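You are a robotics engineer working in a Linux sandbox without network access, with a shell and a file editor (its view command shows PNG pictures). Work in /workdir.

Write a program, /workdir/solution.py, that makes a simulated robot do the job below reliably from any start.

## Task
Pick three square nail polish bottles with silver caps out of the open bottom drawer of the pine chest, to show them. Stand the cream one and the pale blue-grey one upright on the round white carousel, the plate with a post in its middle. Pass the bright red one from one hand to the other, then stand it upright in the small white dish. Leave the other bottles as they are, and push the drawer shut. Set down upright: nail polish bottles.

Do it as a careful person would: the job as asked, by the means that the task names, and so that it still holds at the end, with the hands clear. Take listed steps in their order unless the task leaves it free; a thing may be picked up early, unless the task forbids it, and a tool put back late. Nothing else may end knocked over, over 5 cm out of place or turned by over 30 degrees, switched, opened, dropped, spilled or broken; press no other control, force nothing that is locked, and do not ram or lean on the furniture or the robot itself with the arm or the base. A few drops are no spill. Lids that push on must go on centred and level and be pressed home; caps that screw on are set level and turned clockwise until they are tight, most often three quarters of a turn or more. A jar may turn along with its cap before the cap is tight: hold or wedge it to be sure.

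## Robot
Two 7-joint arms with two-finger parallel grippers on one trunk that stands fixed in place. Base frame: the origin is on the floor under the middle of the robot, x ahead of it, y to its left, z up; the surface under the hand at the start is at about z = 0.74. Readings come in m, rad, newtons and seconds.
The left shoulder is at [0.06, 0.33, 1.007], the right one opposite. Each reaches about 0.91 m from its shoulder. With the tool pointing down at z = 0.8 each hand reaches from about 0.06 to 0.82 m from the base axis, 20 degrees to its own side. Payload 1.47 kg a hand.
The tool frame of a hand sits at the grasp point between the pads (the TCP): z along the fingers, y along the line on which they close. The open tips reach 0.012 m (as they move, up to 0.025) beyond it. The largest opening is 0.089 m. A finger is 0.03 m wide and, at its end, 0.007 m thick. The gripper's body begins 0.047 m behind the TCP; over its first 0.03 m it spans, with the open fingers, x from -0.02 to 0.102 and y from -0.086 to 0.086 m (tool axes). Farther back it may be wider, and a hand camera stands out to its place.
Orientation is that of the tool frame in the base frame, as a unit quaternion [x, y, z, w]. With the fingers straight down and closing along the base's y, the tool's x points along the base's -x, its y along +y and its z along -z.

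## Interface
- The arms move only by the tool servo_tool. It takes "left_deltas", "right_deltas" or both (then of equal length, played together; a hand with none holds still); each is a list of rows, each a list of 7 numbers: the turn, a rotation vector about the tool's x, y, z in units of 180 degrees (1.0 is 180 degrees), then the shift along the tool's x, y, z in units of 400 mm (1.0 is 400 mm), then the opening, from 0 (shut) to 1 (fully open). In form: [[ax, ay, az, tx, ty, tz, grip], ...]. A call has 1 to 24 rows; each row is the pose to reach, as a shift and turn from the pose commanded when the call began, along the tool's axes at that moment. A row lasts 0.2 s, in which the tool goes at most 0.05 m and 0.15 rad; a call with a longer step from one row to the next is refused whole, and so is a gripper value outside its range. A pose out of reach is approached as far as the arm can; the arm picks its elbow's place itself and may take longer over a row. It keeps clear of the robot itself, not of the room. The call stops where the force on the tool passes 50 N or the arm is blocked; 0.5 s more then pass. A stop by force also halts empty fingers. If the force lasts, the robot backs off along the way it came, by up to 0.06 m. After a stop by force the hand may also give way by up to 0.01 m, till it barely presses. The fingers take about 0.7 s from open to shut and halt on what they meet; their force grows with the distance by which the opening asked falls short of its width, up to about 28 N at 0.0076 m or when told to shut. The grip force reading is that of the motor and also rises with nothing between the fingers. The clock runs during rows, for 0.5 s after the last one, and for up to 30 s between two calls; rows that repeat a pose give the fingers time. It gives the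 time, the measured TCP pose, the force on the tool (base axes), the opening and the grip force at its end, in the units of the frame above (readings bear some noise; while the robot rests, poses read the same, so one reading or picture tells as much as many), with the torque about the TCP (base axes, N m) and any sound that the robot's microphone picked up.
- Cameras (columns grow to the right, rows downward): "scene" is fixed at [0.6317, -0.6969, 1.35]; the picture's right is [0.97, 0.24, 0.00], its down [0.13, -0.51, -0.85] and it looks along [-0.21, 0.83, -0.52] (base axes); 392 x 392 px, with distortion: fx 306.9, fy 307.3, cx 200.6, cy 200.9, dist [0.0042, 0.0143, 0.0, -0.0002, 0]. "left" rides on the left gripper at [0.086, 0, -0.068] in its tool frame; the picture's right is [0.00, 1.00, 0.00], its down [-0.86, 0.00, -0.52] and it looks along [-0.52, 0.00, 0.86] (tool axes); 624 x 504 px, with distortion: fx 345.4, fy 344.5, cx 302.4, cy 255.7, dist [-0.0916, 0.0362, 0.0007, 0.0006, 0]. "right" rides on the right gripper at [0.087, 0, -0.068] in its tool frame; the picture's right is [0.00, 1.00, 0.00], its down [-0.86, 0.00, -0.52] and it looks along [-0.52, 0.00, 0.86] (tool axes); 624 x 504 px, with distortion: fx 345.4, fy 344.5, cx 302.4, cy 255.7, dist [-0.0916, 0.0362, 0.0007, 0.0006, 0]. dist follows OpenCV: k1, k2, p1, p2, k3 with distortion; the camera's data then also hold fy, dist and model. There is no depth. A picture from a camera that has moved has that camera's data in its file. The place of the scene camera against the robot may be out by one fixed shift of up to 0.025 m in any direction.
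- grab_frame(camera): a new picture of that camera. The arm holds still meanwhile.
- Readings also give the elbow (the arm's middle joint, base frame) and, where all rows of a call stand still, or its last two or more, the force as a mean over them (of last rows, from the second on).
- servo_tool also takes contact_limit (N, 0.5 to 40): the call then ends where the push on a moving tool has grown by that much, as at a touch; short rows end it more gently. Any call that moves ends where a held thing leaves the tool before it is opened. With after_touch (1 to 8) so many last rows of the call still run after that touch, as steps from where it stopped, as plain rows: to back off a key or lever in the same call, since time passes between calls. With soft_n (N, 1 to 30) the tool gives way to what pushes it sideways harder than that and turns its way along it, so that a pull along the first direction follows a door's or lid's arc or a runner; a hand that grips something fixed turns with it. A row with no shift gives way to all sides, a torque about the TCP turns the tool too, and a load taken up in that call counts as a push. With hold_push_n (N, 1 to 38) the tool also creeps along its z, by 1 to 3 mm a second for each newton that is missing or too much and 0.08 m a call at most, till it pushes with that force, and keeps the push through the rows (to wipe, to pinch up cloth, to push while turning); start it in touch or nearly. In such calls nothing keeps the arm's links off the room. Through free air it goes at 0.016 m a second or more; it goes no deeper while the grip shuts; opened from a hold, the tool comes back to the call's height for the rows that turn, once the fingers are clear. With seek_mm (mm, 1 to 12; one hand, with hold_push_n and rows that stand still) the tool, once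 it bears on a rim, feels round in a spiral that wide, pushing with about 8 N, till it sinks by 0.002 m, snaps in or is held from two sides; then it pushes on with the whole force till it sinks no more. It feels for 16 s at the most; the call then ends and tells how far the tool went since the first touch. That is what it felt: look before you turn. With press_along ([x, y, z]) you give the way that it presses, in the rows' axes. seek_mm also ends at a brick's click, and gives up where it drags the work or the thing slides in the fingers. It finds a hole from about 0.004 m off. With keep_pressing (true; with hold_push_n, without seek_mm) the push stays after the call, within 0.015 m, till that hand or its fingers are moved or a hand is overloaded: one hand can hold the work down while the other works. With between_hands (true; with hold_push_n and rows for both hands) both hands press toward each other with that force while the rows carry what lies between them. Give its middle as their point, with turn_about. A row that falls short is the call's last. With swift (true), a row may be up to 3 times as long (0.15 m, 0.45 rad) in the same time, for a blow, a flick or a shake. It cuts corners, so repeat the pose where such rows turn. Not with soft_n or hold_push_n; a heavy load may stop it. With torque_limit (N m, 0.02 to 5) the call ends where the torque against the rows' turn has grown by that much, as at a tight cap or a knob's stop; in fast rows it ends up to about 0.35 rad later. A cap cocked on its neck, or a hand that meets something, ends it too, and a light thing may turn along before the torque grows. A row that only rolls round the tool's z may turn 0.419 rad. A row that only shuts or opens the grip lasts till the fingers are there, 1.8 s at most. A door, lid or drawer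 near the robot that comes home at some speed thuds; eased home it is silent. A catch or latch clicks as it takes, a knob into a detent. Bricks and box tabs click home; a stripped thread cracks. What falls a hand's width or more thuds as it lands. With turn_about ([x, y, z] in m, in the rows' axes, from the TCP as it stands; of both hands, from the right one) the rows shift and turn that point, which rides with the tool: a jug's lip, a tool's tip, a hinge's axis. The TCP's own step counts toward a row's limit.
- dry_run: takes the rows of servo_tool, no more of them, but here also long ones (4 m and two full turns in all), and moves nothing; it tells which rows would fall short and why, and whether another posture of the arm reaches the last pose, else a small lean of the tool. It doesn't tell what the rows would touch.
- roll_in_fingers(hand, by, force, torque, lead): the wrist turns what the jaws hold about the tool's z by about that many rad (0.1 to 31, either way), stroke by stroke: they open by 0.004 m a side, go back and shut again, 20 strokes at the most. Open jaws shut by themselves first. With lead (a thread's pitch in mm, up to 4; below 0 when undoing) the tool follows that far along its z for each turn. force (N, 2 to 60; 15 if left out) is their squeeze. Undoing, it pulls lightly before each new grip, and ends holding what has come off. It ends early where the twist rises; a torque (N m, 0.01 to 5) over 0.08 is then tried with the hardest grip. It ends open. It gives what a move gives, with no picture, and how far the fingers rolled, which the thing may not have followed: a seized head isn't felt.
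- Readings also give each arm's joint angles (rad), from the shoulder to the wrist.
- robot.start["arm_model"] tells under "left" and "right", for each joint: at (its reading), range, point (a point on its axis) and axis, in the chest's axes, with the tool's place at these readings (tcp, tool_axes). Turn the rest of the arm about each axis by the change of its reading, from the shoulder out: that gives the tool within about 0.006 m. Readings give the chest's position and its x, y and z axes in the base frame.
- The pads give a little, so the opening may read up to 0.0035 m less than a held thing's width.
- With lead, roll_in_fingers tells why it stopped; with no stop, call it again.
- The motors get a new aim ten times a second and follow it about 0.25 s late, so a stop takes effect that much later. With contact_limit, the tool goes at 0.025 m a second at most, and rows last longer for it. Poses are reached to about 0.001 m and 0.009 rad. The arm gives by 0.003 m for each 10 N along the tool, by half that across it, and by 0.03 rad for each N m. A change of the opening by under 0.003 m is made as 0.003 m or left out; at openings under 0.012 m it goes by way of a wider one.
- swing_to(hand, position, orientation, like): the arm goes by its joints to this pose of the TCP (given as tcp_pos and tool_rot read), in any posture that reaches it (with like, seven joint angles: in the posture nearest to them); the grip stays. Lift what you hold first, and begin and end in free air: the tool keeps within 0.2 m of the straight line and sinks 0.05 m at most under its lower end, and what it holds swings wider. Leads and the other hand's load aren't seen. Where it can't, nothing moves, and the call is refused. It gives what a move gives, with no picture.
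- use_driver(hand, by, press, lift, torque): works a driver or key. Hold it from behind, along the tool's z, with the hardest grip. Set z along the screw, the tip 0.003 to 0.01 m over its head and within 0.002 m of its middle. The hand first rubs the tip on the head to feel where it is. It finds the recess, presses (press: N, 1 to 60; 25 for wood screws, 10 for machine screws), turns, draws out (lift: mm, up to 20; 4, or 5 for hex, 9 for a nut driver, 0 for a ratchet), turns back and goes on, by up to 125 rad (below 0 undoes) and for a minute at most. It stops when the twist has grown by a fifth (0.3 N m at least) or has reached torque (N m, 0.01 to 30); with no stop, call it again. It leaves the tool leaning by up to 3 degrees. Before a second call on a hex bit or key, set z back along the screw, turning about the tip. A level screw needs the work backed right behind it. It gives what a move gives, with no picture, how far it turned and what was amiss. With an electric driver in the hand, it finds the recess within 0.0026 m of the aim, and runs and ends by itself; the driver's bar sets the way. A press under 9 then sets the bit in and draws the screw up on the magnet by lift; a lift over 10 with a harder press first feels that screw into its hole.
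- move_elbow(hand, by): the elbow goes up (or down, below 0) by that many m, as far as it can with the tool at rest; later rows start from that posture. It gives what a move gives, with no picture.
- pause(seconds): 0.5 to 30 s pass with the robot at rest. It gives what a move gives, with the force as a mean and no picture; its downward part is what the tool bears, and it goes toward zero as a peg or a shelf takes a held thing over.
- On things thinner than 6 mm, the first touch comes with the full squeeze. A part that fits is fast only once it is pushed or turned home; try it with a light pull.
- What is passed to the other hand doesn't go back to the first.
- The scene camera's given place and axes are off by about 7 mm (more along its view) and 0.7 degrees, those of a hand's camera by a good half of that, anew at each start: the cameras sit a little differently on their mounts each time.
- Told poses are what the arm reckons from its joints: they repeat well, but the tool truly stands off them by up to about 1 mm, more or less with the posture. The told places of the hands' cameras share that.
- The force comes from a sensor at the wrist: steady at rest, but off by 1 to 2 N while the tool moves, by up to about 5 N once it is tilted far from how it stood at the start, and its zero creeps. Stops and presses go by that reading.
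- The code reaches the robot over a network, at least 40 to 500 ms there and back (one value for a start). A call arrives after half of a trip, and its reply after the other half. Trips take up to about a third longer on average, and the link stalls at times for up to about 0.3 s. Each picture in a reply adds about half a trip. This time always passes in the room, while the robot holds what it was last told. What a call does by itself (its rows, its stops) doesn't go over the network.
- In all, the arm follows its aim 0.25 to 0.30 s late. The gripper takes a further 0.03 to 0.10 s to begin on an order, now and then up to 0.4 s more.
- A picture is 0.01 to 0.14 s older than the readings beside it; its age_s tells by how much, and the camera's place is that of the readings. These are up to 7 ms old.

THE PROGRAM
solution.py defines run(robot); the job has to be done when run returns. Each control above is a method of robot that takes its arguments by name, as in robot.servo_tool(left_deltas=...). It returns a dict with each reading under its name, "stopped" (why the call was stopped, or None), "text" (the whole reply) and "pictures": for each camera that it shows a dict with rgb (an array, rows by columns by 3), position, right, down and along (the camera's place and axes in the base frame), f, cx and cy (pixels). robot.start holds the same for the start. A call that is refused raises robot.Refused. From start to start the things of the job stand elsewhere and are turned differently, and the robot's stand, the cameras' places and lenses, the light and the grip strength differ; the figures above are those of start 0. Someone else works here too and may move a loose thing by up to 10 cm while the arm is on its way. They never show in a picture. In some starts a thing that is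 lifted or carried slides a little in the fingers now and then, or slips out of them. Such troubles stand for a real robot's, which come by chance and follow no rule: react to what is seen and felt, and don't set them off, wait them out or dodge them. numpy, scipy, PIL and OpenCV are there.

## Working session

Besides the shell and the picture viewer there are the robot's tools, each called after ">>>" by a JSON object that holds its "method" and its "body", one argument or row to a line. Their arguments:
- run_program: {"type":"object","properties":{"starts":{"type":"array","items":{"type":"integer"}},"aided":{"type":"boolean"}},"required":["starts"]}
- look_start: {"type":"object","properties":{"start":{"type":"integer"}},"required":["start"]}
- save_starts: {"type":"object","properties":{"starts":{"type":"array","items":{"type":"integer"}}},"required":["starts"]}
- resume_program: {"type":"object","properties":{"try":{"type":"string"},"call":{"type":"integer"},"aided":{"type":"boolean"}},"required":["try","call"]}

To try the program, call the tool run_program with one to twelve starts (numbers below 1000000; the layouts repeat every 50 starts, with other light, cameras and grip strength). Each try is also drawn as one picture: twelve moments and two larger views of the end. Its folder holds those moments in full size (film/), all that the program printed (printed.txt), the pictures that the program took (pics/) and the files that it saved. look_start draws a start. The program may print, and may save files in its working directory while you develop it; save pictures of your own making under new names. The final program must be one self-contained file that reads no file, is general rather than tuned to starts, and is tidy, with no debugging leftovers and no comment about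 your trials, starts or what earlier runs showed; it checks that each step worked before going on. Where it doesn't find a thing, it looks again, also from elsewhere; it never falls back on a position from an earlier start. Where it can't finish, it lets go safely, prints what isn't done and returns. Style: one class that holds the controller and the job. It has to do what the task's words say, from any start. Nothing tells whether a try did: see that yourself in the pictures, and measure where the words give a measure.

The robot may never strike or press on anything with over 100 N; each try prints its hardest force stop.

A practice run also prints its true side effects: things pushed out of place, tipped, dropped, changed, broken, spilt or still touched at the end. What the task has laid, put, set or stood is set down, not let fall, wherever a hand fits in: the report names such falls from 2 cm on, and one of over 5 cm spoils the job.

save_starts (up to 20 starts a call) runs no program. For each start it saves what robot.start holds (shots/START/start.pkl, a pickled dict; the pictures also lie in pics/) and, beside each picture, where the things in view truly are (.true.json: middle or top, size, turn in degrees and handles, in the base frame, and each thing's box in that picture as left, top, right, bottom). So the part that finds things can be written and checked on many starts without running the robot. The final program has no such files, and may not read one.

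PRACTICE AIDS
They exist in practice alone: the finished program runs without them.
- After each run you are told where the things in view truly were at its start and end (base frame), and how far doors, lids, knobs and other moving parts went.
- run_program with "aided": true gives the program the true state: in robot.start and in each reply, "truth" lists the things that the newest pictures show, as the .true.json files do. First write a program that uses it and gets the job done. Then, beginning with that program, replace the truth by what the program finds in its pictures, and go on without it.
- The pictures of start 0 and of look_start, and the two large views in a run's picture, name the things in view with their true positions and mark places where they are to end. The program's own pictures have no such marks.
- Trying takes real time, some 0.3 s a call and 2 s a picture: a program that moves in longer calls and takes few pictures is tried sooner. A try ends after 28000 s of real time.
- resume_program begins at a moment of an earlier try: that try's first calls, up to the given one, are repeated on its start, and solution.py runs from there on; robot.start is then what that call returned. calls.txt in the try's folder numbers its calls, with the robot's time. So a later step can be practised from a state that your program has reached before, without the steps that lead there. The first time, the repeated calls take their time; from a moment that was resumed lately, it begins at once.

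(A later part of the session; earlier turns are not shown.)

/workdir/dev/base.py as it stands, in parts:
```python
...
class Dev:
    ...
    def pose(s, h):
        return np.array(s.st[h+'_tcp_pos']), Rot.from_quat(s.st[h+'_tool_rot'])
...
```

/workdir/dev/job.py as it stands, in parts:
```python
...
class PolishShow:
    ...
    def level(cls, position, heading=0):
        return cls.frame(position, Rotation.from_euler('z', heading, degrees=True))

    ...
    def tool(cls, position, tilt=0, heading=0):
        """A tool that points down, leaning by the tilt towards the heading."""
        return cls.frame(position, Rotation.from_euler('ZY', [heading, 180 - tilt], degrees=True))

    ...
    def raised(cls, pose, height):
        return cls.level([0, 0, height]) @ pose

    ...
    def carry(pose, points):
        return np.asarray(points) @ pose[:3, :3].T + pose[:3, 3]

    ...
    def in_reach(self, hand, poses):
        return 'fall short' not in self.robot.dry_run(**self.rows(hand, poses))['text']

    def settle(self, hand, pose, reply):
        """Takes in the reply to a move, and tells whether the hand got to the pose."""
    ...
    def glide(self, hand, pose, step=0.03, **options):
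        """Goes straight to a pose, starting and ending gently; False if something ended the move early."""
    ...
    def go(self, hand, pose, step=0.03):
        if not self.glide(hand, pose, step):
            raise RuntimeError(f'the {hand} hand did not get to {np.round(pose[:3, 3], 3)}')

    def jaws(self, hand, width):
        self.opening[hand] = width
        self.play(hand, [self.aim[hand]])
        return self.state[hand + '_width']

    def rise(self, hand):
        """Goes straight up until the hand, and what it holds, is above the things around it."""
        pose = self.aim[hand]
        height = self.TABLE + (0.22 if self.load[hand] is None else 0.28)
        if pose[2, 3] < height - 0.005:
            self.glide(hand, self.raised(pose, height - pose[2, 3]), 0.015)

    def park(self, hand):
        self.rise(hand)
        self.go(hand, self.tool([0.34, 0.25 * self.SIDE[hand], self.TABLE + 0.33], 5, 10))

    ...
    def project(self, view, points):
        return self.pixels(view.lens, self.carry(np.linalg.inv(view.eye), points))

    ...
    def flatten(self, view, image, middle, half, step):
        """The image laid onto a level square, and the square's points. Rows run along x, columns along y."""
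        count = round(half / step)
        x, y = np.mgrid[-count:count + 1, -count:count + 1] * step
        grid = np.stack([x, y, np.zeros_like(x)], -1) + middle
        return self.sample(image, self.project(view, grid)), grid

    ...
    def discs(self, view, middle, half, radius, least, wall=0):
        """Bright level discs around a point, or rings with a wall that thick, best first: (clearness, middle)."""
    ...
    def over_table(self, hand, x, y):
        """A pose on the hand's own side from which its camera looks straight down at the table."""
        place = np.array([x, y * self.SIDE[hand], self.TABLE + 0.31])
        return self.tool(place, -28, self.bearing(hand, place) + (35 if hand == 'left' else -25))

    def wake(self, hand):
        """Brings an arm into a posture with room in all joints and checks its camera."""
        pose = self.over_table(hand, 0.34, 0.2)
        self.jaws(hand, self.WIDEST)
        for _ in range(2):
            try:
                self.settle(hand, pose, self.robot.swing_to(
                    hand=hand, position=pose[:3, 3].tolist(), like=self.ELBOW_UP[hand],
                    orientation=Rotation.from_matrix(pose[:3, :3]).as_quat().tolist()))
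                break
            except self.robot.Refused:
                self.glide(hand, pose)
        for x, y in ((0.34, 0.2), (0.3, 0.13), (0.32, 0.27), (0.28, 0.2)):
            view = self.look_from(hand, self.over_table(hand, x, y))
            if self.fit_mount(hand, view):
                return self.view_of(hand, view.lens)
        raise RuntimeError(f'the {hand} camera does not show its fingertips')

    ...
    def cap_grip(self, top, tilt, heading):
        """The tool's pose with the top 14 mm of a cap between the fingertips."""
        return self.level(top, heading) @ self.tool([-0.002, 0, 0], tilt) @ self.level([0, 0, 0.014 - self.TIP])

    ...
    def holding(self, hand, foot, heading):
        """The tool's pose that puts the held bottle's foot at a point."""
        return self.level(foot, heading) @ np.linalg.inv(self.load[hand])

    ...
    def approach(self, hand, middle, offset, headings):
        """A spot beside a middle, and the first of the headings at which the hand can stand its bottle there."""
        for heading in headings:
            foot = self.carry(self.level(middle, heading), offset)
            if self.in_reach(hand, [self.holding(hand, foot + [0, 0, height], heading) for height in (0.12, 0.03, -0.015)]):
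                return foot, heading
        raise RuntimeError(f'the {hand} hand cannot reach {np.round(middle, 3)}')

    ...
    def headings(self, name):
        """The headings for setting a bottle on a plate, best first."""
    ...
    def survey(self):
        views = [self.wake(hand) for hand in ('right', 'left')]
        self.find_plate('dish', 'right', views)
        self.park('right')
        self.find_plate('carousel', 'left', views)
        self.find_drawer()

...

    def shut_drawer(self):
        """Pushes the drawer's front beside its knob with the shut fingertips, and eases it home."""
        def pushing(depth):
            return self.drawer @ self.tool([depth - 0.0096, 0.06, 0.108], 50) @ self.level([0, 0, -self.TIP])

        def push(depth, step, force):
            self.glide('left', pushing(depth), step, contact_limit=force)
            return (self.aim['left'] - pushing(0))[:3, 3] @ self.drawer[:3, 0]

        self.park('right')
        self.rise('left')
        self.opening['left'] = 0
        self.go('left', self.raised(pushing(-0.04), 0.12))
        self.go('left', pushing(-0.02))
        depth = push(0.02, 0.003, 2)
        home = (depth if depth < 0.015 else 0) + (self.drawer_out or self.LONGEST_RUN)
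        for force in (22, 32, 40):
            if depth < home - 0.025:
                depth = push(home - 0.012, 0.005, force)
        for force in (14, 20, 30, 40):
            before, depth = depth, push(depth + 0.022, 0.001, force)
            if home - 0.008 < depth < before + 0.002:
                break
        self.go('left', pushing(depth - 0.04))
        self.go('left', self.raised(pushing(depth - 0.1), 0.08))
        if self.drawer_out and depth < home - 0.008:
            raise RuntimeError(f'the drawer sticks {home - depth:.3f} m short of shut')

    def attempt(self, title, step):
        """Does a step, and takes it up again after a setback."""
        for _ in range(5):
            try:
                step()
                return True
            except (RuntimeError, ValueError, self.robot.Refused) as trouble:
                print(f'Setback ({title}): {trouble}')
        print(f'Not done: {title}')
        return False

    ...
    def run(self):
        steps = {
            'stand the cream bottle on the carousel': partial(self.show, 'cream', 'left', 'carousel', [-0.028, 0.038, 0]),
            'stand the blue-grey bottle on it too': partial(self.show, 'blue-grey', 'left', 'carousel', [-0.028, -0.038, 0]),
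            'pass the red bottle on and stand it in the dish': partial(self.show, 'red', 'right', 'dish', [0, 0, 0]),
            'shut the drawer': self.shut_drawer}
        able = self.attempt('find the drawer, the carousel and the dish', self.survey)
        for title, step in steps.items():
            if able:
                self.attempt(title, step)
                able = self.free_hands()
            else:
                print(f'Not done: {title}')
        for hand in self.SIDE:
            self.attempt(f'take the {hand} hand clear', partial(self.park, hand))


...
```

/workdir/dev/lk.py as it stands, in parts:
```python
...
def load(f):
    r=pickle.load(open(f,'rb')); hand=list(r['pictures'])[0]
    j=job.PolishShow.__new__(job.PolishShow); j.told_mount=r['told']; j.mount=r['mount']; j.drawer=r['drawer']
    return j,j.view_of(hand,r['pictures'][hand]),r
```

```bash
cd /workdir/dev; cp job.py job_v2.py; python3 - <<'E'
s=open('job.py').read()
old=s[s.index("    def wake(self, hand):"):s.index("        for x, y in ((0.34, 0.2), (0.3, 0.13)")]
new='''    def wake(self, hand):
        """Brings an arm over the table and checks its camera."""
        self.jaws(hand, self.WIDEST)
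        self.swing(hand, self.over_table(hand, 0.34, 0.2))
'''
s=s.replace(old,new)
s=s.replace('''    def jaws(self, hand, width):
''','''    def swing(self, hand, pose):
        """Goes to a pose through free air, ending in a posture with room in all joints."""
        target = dict(position=pose[:3, 3].tolist(), orientation=Rotation.from_matrix(pose[:3, :3]).as_quat().tolist())
        for _ in range(2):
            try:
                self.settle(hand, pose, self.robot.swing_to(hand=hand, like=self.ELBOW_UP[hand], **target))
                return
            except self.robot.Refused:
                self.glide(hand, pose)

    def jaws(self, hand, width):
''')
old=s[s.index("    def shut_drawer(self):"):s.index("    def attempt(self")]
new='''    def pushing(self, depth):
        """The tool's pose with the upper corner of the shut fingertips on the drawer's front, beside the knob."""
        return self.drawer @ self.tool([depth, 0.06, 0.12], 30 + 45 * depth) @ self.level([0.015, 0, -self.TIP])

    def push(self, depth, step, force):
        """Pushes the drawer in up to a depth, or until the force has grown that much; gives the depth reached."""
        self.glide('left', self.pushing(depth), step, contact_limit=force)
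        return self.carry(np.linalg.inv(self.drawer) @ self.aim['left'], [-0.015, 0, self.TIP])[0]

    def shut_drawer(self):
        """Pushes the drawer in and eases it home, where it must bear a firm push without giving way."""
        self.park('right')
        self.rise('left')
        self.jaws('left', 0)
        self.swing('left', self.raised(self.pushing(-0.04), 0.12))
        self.go('left', self.pushing(-0.02))
        depth = self.push(0.02, 0.003, 2)
        home = (depth if depth < 0.015 else 0) + (self.drawer_out or self.LONGEST_RUN)
        for force in (22, 32, 40):
            if depth < home - 0.025:
                depth = self.push(home - 0.012, 0.005, force)
        for force in (14, 24, 32, 40):
            before, depth = depth, self.push(depth + 0.022, 0.001, force)
            firm = force > 20 and self.state['stopped'] and depth < before + 0.002
            shut = firm and (self.drawer_out is None or depth > home - 0.008)
            if shut:
                break
        self.go('left', self.pushing(depth - 0.04))
        self.go('left', self.raised(self.pushing(depth - 0.1), 0.08))
        if not shut:
            raise RuntimeError('the drawer has not come home')

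'''
s=s.replace(old,new)
open('job.py','w').write(s)
E
cat > sweep.py <<'E'

def run(robot):
    j = PolishShow(robot)
    j.survey()
    real = j.drawer.copy(); print('drawer', real[:3, 3])
    j.go('left', real @ j.tool([0.09, 0.07, 0.225], 12))
    for dx in (-0.05, 0, 0.05, 0.08, 0.1):
        for dy in (-0.15, -0.1, -0.05, 0.1, 0.15):
            j.drawer = j.level([0.528 + dx, dy, j.FRONT_EDGE])
            out = ''
            for *place, tilt in ((0.09, 0, 0.225, 12), (0.09, 0.07, 0.225, 12), (0.17, 0.06, 0.185, 22), (0.17, 0.12, 0.185, 22)):
                out += '.x'[not j.in_reach('left', [j.drawer @ j.tool(place, tilt)])]
            for b in ((0.188, 0.123), (0.224, 0.115), (0.211, 0.073)):
                top = j.carry(j.drawer, [*b, j.DRAWER_FLOOR + j.BOTTLE - j.FRONT_EDGE]); ok = None
                for tilt in (25, 28, 31, 34, 37, 40):
                    if j.in_reach('left', [j.raised(j.cap_grip(top, tilt, 0), h) for h in (0.06, -0.006, 0.085)]):
                        ok = tilt; break
                out += f' {ok}'
            out += ' push ' + str([j.in_reach('left', [j.pushing(d) for d in (0, 0.1, 0.2, e)]) for e in (0.255, 0.275, 0.3)])
            print(dx, dy, out, flush=True)
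    j.drawer = real
    j.park('left')
    foot, heading = np.array([0.33, -0.07, j.TABLE + 0.12]), -45
    grip = j.level(foot, heading) @ j.tool([0, 0, 0.026], -55) @ j.level([0, 0, -0.012])
    j.go('right', j.raised(grip, 0.1)); j.go('right', grip)
    j.load['right'] = np.linalg.inv(grip) @ j.level(foot, heading + 180)
    for fx in (0.528,):
        j.drawer = j.level([fx, 0, j.FRONT_EDGE])
        for x in (0.2, 0.24, 0.28, 0.34, 0.4, 0.44, 0.465):
            row = []
            for y in (-0.45, -0.38, -0.3, -0.22, -0.14, -0.06, 0.02, 0.08):
                j.place['dish'] = np.array([x, y, 0.764])
                hs = j.headings('dish')
                try:
                    f, h = j.approach('right', np.array([x, y, 0.748]), [0, 0, 0], hs); row.append(f'{h:4d}/{hs.index(h)}')
                except RuntimeError:
                    row.append('  none')
            print(x, *row, flush=True)
    j.load['right'] = None
    j.park('right')
E
cat job.py sweep.py > ../solution.py; python3 -m pyflakes job.py 2>&1 | head
```

```text
python3.13: No module named pyflakes
```

>>> {"method": "run_program", "body": {
  "starts": [8],
  "aided": true
}}

```text
start 8: the program ran to its end; ended at 130 s after 403 calls; force stops 0; side effects: none; picture: runs/013_start8/film.png
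truly, at the start (base frame, m): nail polish bottle middle [0.716, 0.124, 0.827], turned -78.0 degrees; polish carousel top [0.36, 0.2, 0.758], turned -90.0 degrees; nail polish bottle middle [0.752, 0.116, 0.828], turned -84.0 degrees; nail polish bottle middle [0.739, 0.075, 0.828], turned -90.0 degrees; trinket dish middle [0.305, -0.364, 0.752], turned 123.0 degrees; bottom drawer middle [0.693, 0.002, 0.831], slid to 0.253 (shut 0.0, open 0.27); brush cap middle [0.575, 0.094, 0.84], turned -94.0 degrees; brush cap middle [0.602, 0.125, 0.84], turned -94.0 degrees; brush cap middle [0.573, 0.061, 0.84], turned -94.0 degrees; brush cap middle [0.567, -0.029, 0.84], turned -94.0 degrees; brush cap middle [0.57, 0.015, 0.84], turned -94.0 degrees; brush cap middle [0.598, 0.035, 0.84], turned -94.0 degrees; brush cap middle [0.595, -0.112, 0.836], turned -60.0 degrees; nail polish bottle middle [0.602, 0.125, 0.827], turned -94.0 degrees; carousel plate middle [0.36, 0.2, 0.767], turned to -0.0 degrees (shut 0.0, open 360.0); nail polish bottle middle [0.573, 0.061, 0.827], turned -94.0 degrees
truly, at the end (base frame, m): nail polish bottle middle [0.716, 0.124, 0.827], turned -78.0 degrees; polish carousel top [0.36, 0.2, 0.758], turned -90.0 degrees; nail polish bottle middle [0.752, 0.116, 0.828], turned -84.0 degrees; nail polish bottle middle [0.739, 0.075, 0.828], turned -90.0 degrees; trinket dish middle [0.305, -0.364, 0.752], turned 123.0 degrees; bottom drawer middle [0.693, 0.002, 0.831], slid to 0.253 (shut 0.0, open 0.27); carousel plate middle [0.36, 0.2, 0.767], turned to -0.0 degrees (shut 0.0, open 360.0); brush cap middle [0.575, 0.094, 0.84], turned -94.0 degrees; brush cap middle [0.602, 0.125, 0.84], turned -94.0 degrees; brush cap middle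 [0.595, -0.112, 0.836], turned -60.0 degrees; practice nail middle [0.51, -0.25, 0.753], turned -90.0 degrees; swatch plate middle [0.5, 0.29, 0.745], turned -90.0 degrees; brush cap middle [0.573, 0.061, 0.84], turned -94.0 degrees; practice nail middle [0.51, -0.31, 0.753], turned -90.0 degrees; brush cap middle [0.567, -0.029, 0.84], turned -94.0 degrees; nail polish bottle middle [0.602, 0.125, 0.827], turned -94.0 degrees
truly, parts that move: bottom drawer slides from 0 (shut) to 270 (open) mm: 253 at the start, 253 to 253 on the way, 253 at the end; carousel plate turns from 0 (shut) to 360 (open) degrees: -0 at the start, -0 to -0 on the way, -0 at the end
drawer [0.528 0.    0.777]
-0.05 -0.15 .... 25 25 25 push [True, True, True]
-0.05 -0.1 .... 25 25 25 push [True, True, True]
-0.05 -0.05 .... 25 25 25 push [True, True, True]
-0.05 0.1 .... 25 25 25 push [True, True, True]
-0.05 0.15 .... 25 25 25 push [True, True, True]
0 -0.15 x... 25 25 25 push [True, True, True]
0 -0.1 .... 25 25 25 push [True, True, True]
0 -0.05 .... 25 25 25 push [True, True, True]
0 0.1 .... 25 25 25 push [True, True, True]
0 0.15 .... 25 25 25 push [True, True, True]
0.05 -0.15 xxx. 25 34 37 push [False, False, False]
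0.05 -0.1 x... 25 28 28 push [True, True, False]
0.05 -0.05 .... 25 25 25 push [True, True, True]
0.05 0.1 .... 25 25 25 push [True, True, True]
0.05 0.15 .... 25 25 25 push [True, True, True]
0.08 -0.15 xxxx 31 None None push [False, False, False]
0.08 -0.1 x.x. 25 34 37 push [False, False, False]
0.08 -0.05 x... 25 28 31 push [True, True, False]
0.08 0.1 .... 25 25 25 push [True, True, True]
0.08 0.15 .... 25 25 25 push [True, True, True]
0.1 -0.15 xxxx 37 None None push [False, False, False]
0.1 -0.1 xxxx 28 40 None push [False, False, False]
0.1 -0.05 x.x. 25 34 34 push [True, False, False]
0.1 0.1 .... 25 25 25 push [True, True, True]
0.1 0.15 .... 25 25 25 push [True, True, True]
0.2   30/1   70/5  110/7  110/2  110/0  120/0  130/0  130/0
0.24   30/0   50/1   80/2   90/0  110/0  120/0  120/0  130/0
0.28   30/0   50/0   70/0   90/0  100/0  110/0  120/0  120/0
0.34   40/0   50/0   70/0   80/0   90/0  100/0  110/0  110/0
0.4   40/0   50/0   70/0   80/0   90/0   90/0   90/0   90/0
0.44   40/0   50/0   50/0   50/0   50/0   50/0   50/0   50/0
0.465   30/0   30/0   30/0   30/0   30/0   30/0   30/0   30/0
```

```bash
cd /workdir/dev; awk 'length>120{print FILENAME": "FNR": "length": "$0}' job.py
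```

```text
job.py: 166: 124:         return SimpleNamespace(rgb=rgb, grey=np.log(rgb.mean(2) + 12), lens=picture, tool=tool, eye=tool @ self.mount[hand])
job.py: 218: 126:         flat, grid = self.flatten(view, cv2.GaussianBlur(view.grey, (0, 0), 0.8), middle, half + 1.2 * radius, radius / cells)
job.py: 242: 131:             per_mm = np.array([((self.project(view, middle + spokes + mm) - at) * inward).sum(1) for mm in np.eye(3)[:2] / 1000]).T
job.py: 278: 122:         outward = tangents[:, ::-1] * [-1, 1] * np.sign(both[0, :, 1:2]) / np.linalg.norm(tangents, axis=1, keepdims=True)
job.py: 318: 128:         found = [disc for view in views for disc in self.discs(view, [0.4, 0, plate.rim], 0.55, plate.radius, 0.66, plate.wall)]
job.py: 348: 125:                      (behind & (wide < end) & (wide > end - band), 0.3), (behind & (wide > end) & (wide < end + band), -0.3))
job.py: 403: 128:             clear &= (share[..., 0] < 0) | (np.linalg.norm((points + share * rays - top)[..., :2], axis=-1) > self.CAP + 0.0015)
job.py: 493: 129:             if self.in_reach(hand, [self.raised(self.cap_grip(top, tilt, heading), height) for height in (0.06, -0.006, 0.085)]):
job.py: 563: 124:             if self.in_reach(hand, [self.holding(hand, foot + [0, 0, height], heading) for height in (0.12, 0.03, -0.015)]):
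job.py: 587: 121:         self.go(hand, self.raised(self.aim[hand], 0.06) if by_cap else self.aim[hand] @ self.level([0, 0, -0.06]), 0.012)
job.py: 709: 122:             'stand the cream bottle on the carousel': partial(self.show, 'cream', 'left', 'carousel', [-0.028, 0.038, 0]),
job.py: 710: 125:             'stand the blue-grey bottle on it too': partial(self.show, 'blue-grey', 'left', 'carousel', [-0.028, -0.038, 0]),
```

```bash
cd /workdir/dev; python3 - <<'E'
s=open('job.py').read()
def R(a,b):
    global s
    assert s.count(a)==1,a
    s=s.replace(a,b)
R("""        return SimpleNamespace(rgb=rgb, grey=np.log(rgb.mean(2) + 12), lens=picture, tool=tool, eye=tool @ self.mount[hand])
""","""        grey = np.log(rgb.mean(2) + 12)
        return SimpleNamespace(rgb=rgb, grey=grey, lens=picture, tool=tool, eye=tool @ self.mount[hand])
""")
R("""        flat, grid = self.flatten(view, cv2.GaussianBlur(view.grey, (0, 0), 0.8), middle, half + 1.2 * radius, radius / cells)
""","""        soft = cv2.GaussianBlur(view.grey, (0, 0), 0.8)
        flat, grid = self.flatten(view, soft, middle, half + 1.2 * radius, radius / cells)
""")
R("""            per_mm = np.array([((self.project(view, middle + spokes + mm) - at) * inward).sum(1) for mm in np.eye(3)[:2] / 1000]).T
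""","""            nudged = self.project(view, middle + spokes + np.eye(3)[:2, None] / 1000)
            per_mm = ((nudged - at) * inward).sum(-1).T
""")
R("""        outward = tangents[:, ::-1] * [-1, 1] * np.sign(both[0, :, 1:2]) / np.linalg.norm(tangents, axis=1, keepdims=True)
""","""        tangents /= np.linalg.norm(tangents, axis=1, keepdims=True)
        outward = tangents[:, ::-1] * [-1, 1] * np.sign(both[0, :, 1:2])
""")
R("""        found = [disc for view in views for disc in self.discs(view, [0.4, 0, plate.rim], 0.55, plate.radius, 0.66, plate.wall)]
""","""        found = [disc for view in views
                 for disc in self.discs(view, [0.4, 0, plate.rim], 0.55, plate.radius, 0.66, plate.wall)]
""")
R("""                     (behind & (wide < end) & (wide > end - band), 0.3), (behind & (wide > end) & (wide < end + band), -0.3))
""","""                     (behind & (wide < end) & (wide > end - band), 0.3),
                     (behind & (wide > end) & (wide < end + band), -0.3))
""")
R("""            clear &= (share[..., 0] < 0) | (np.linalg.norm((points + share * rays - top)[..., :2], axis=-1) > self.CAP + 0.0015)
""","""            miss = np.linalg.norm((points + share * rays - top)[..., :2], axis=-1)
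            clear &= (share[..., 0] < 0) | (miss > self.CAP + 0.0015)
""")
R("""            if self.in_reach(hand, [self.raised(self.cap_grip(top, tilt, heading), height) for height in (0.06, -0.006, 0.085)]):
                break
        self.opening[hand] = 0.026
        self.go(hand, self.raised(self.cap_grip(top, tilt, heading), 0.08))
        self.go(hand, self.raised(self.cap_grip(top, tilt, heading), 0.055))
""","""            grip = self.cap_grip(top, tilt, heading)
            if self.in_reach(hand, [self.raised(grip, height) for height in (0.06, -0.006, 0.085)]):
                break
        self.opening[hand] = 0.026
        self.go(hand, self.raised(grip, 0.08))
        self.go(hand, self.raised(grip, 0.055))
""")
R("""            if self.in_reach(hand, [self.holding(hand, foot + [0, 0, height], heading) for height in (0.12, 0.03, -0.015)]):
""","""            standing = self.holding(hand, foot, heading)
            if self.in_reach(hand, [self.raised(standing, height) for height in (0.12, 0.03, -0.015)]):
""")
R("""        self.go(hand, self.raised(self.aim[hand], 0.06) if by_cap else self.aim[hand] @ self.level([0, 0, -0.06]), 0.012)
""","""        upward, backward = self.raised(self.aim[hand], 0.06), self.aim[hand] @ self.level([0, 0, -0.06])
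        self.go(hand, upward if by_cap else backward, 0.012)
""")
R("""        steps = {
            'stand the cream bottle on the carousel': partial(self.show, 'cream', 'left', 'carousel', [-0.028, 0.038, 0]),
            'stand the blue-grey bottle on it too': partial(self.show, 'blue-grey', 'left', 'carousel', [-0.028, -0.038, 0]),
            'pass the red bottle on and stand it in the dish': partial(self.show, 'red', 'right', 'dish', [0, 0, 0]),
            'shut the drawer': self.shut_drawer}
""","""        steps = {
            'stand the cream bottle on the carousel':
                partial(self.show, 'cream', 'left', 'carousel', [-0.028, 0.038, 0]),
            'stand the blue-grey bottle on the carousel':
                partial(self.show, 'blue-grey', 'left', 'carousel', [-0.028, -0.038, 0]),
            'pass the red bottle on and stand it in the dish':
                partial(self.show, 'red', 'right', 'dish', [0, 0, 0]),
            'shut the drawer': self.shut_drawer}
""")
open('job.py','w').write(s)
E
awk 'length>120{print FNR": "length}' job.py; python3 -c "import job"; cat job.py hook.py > ../solution.py
```

```text
(no output)
```

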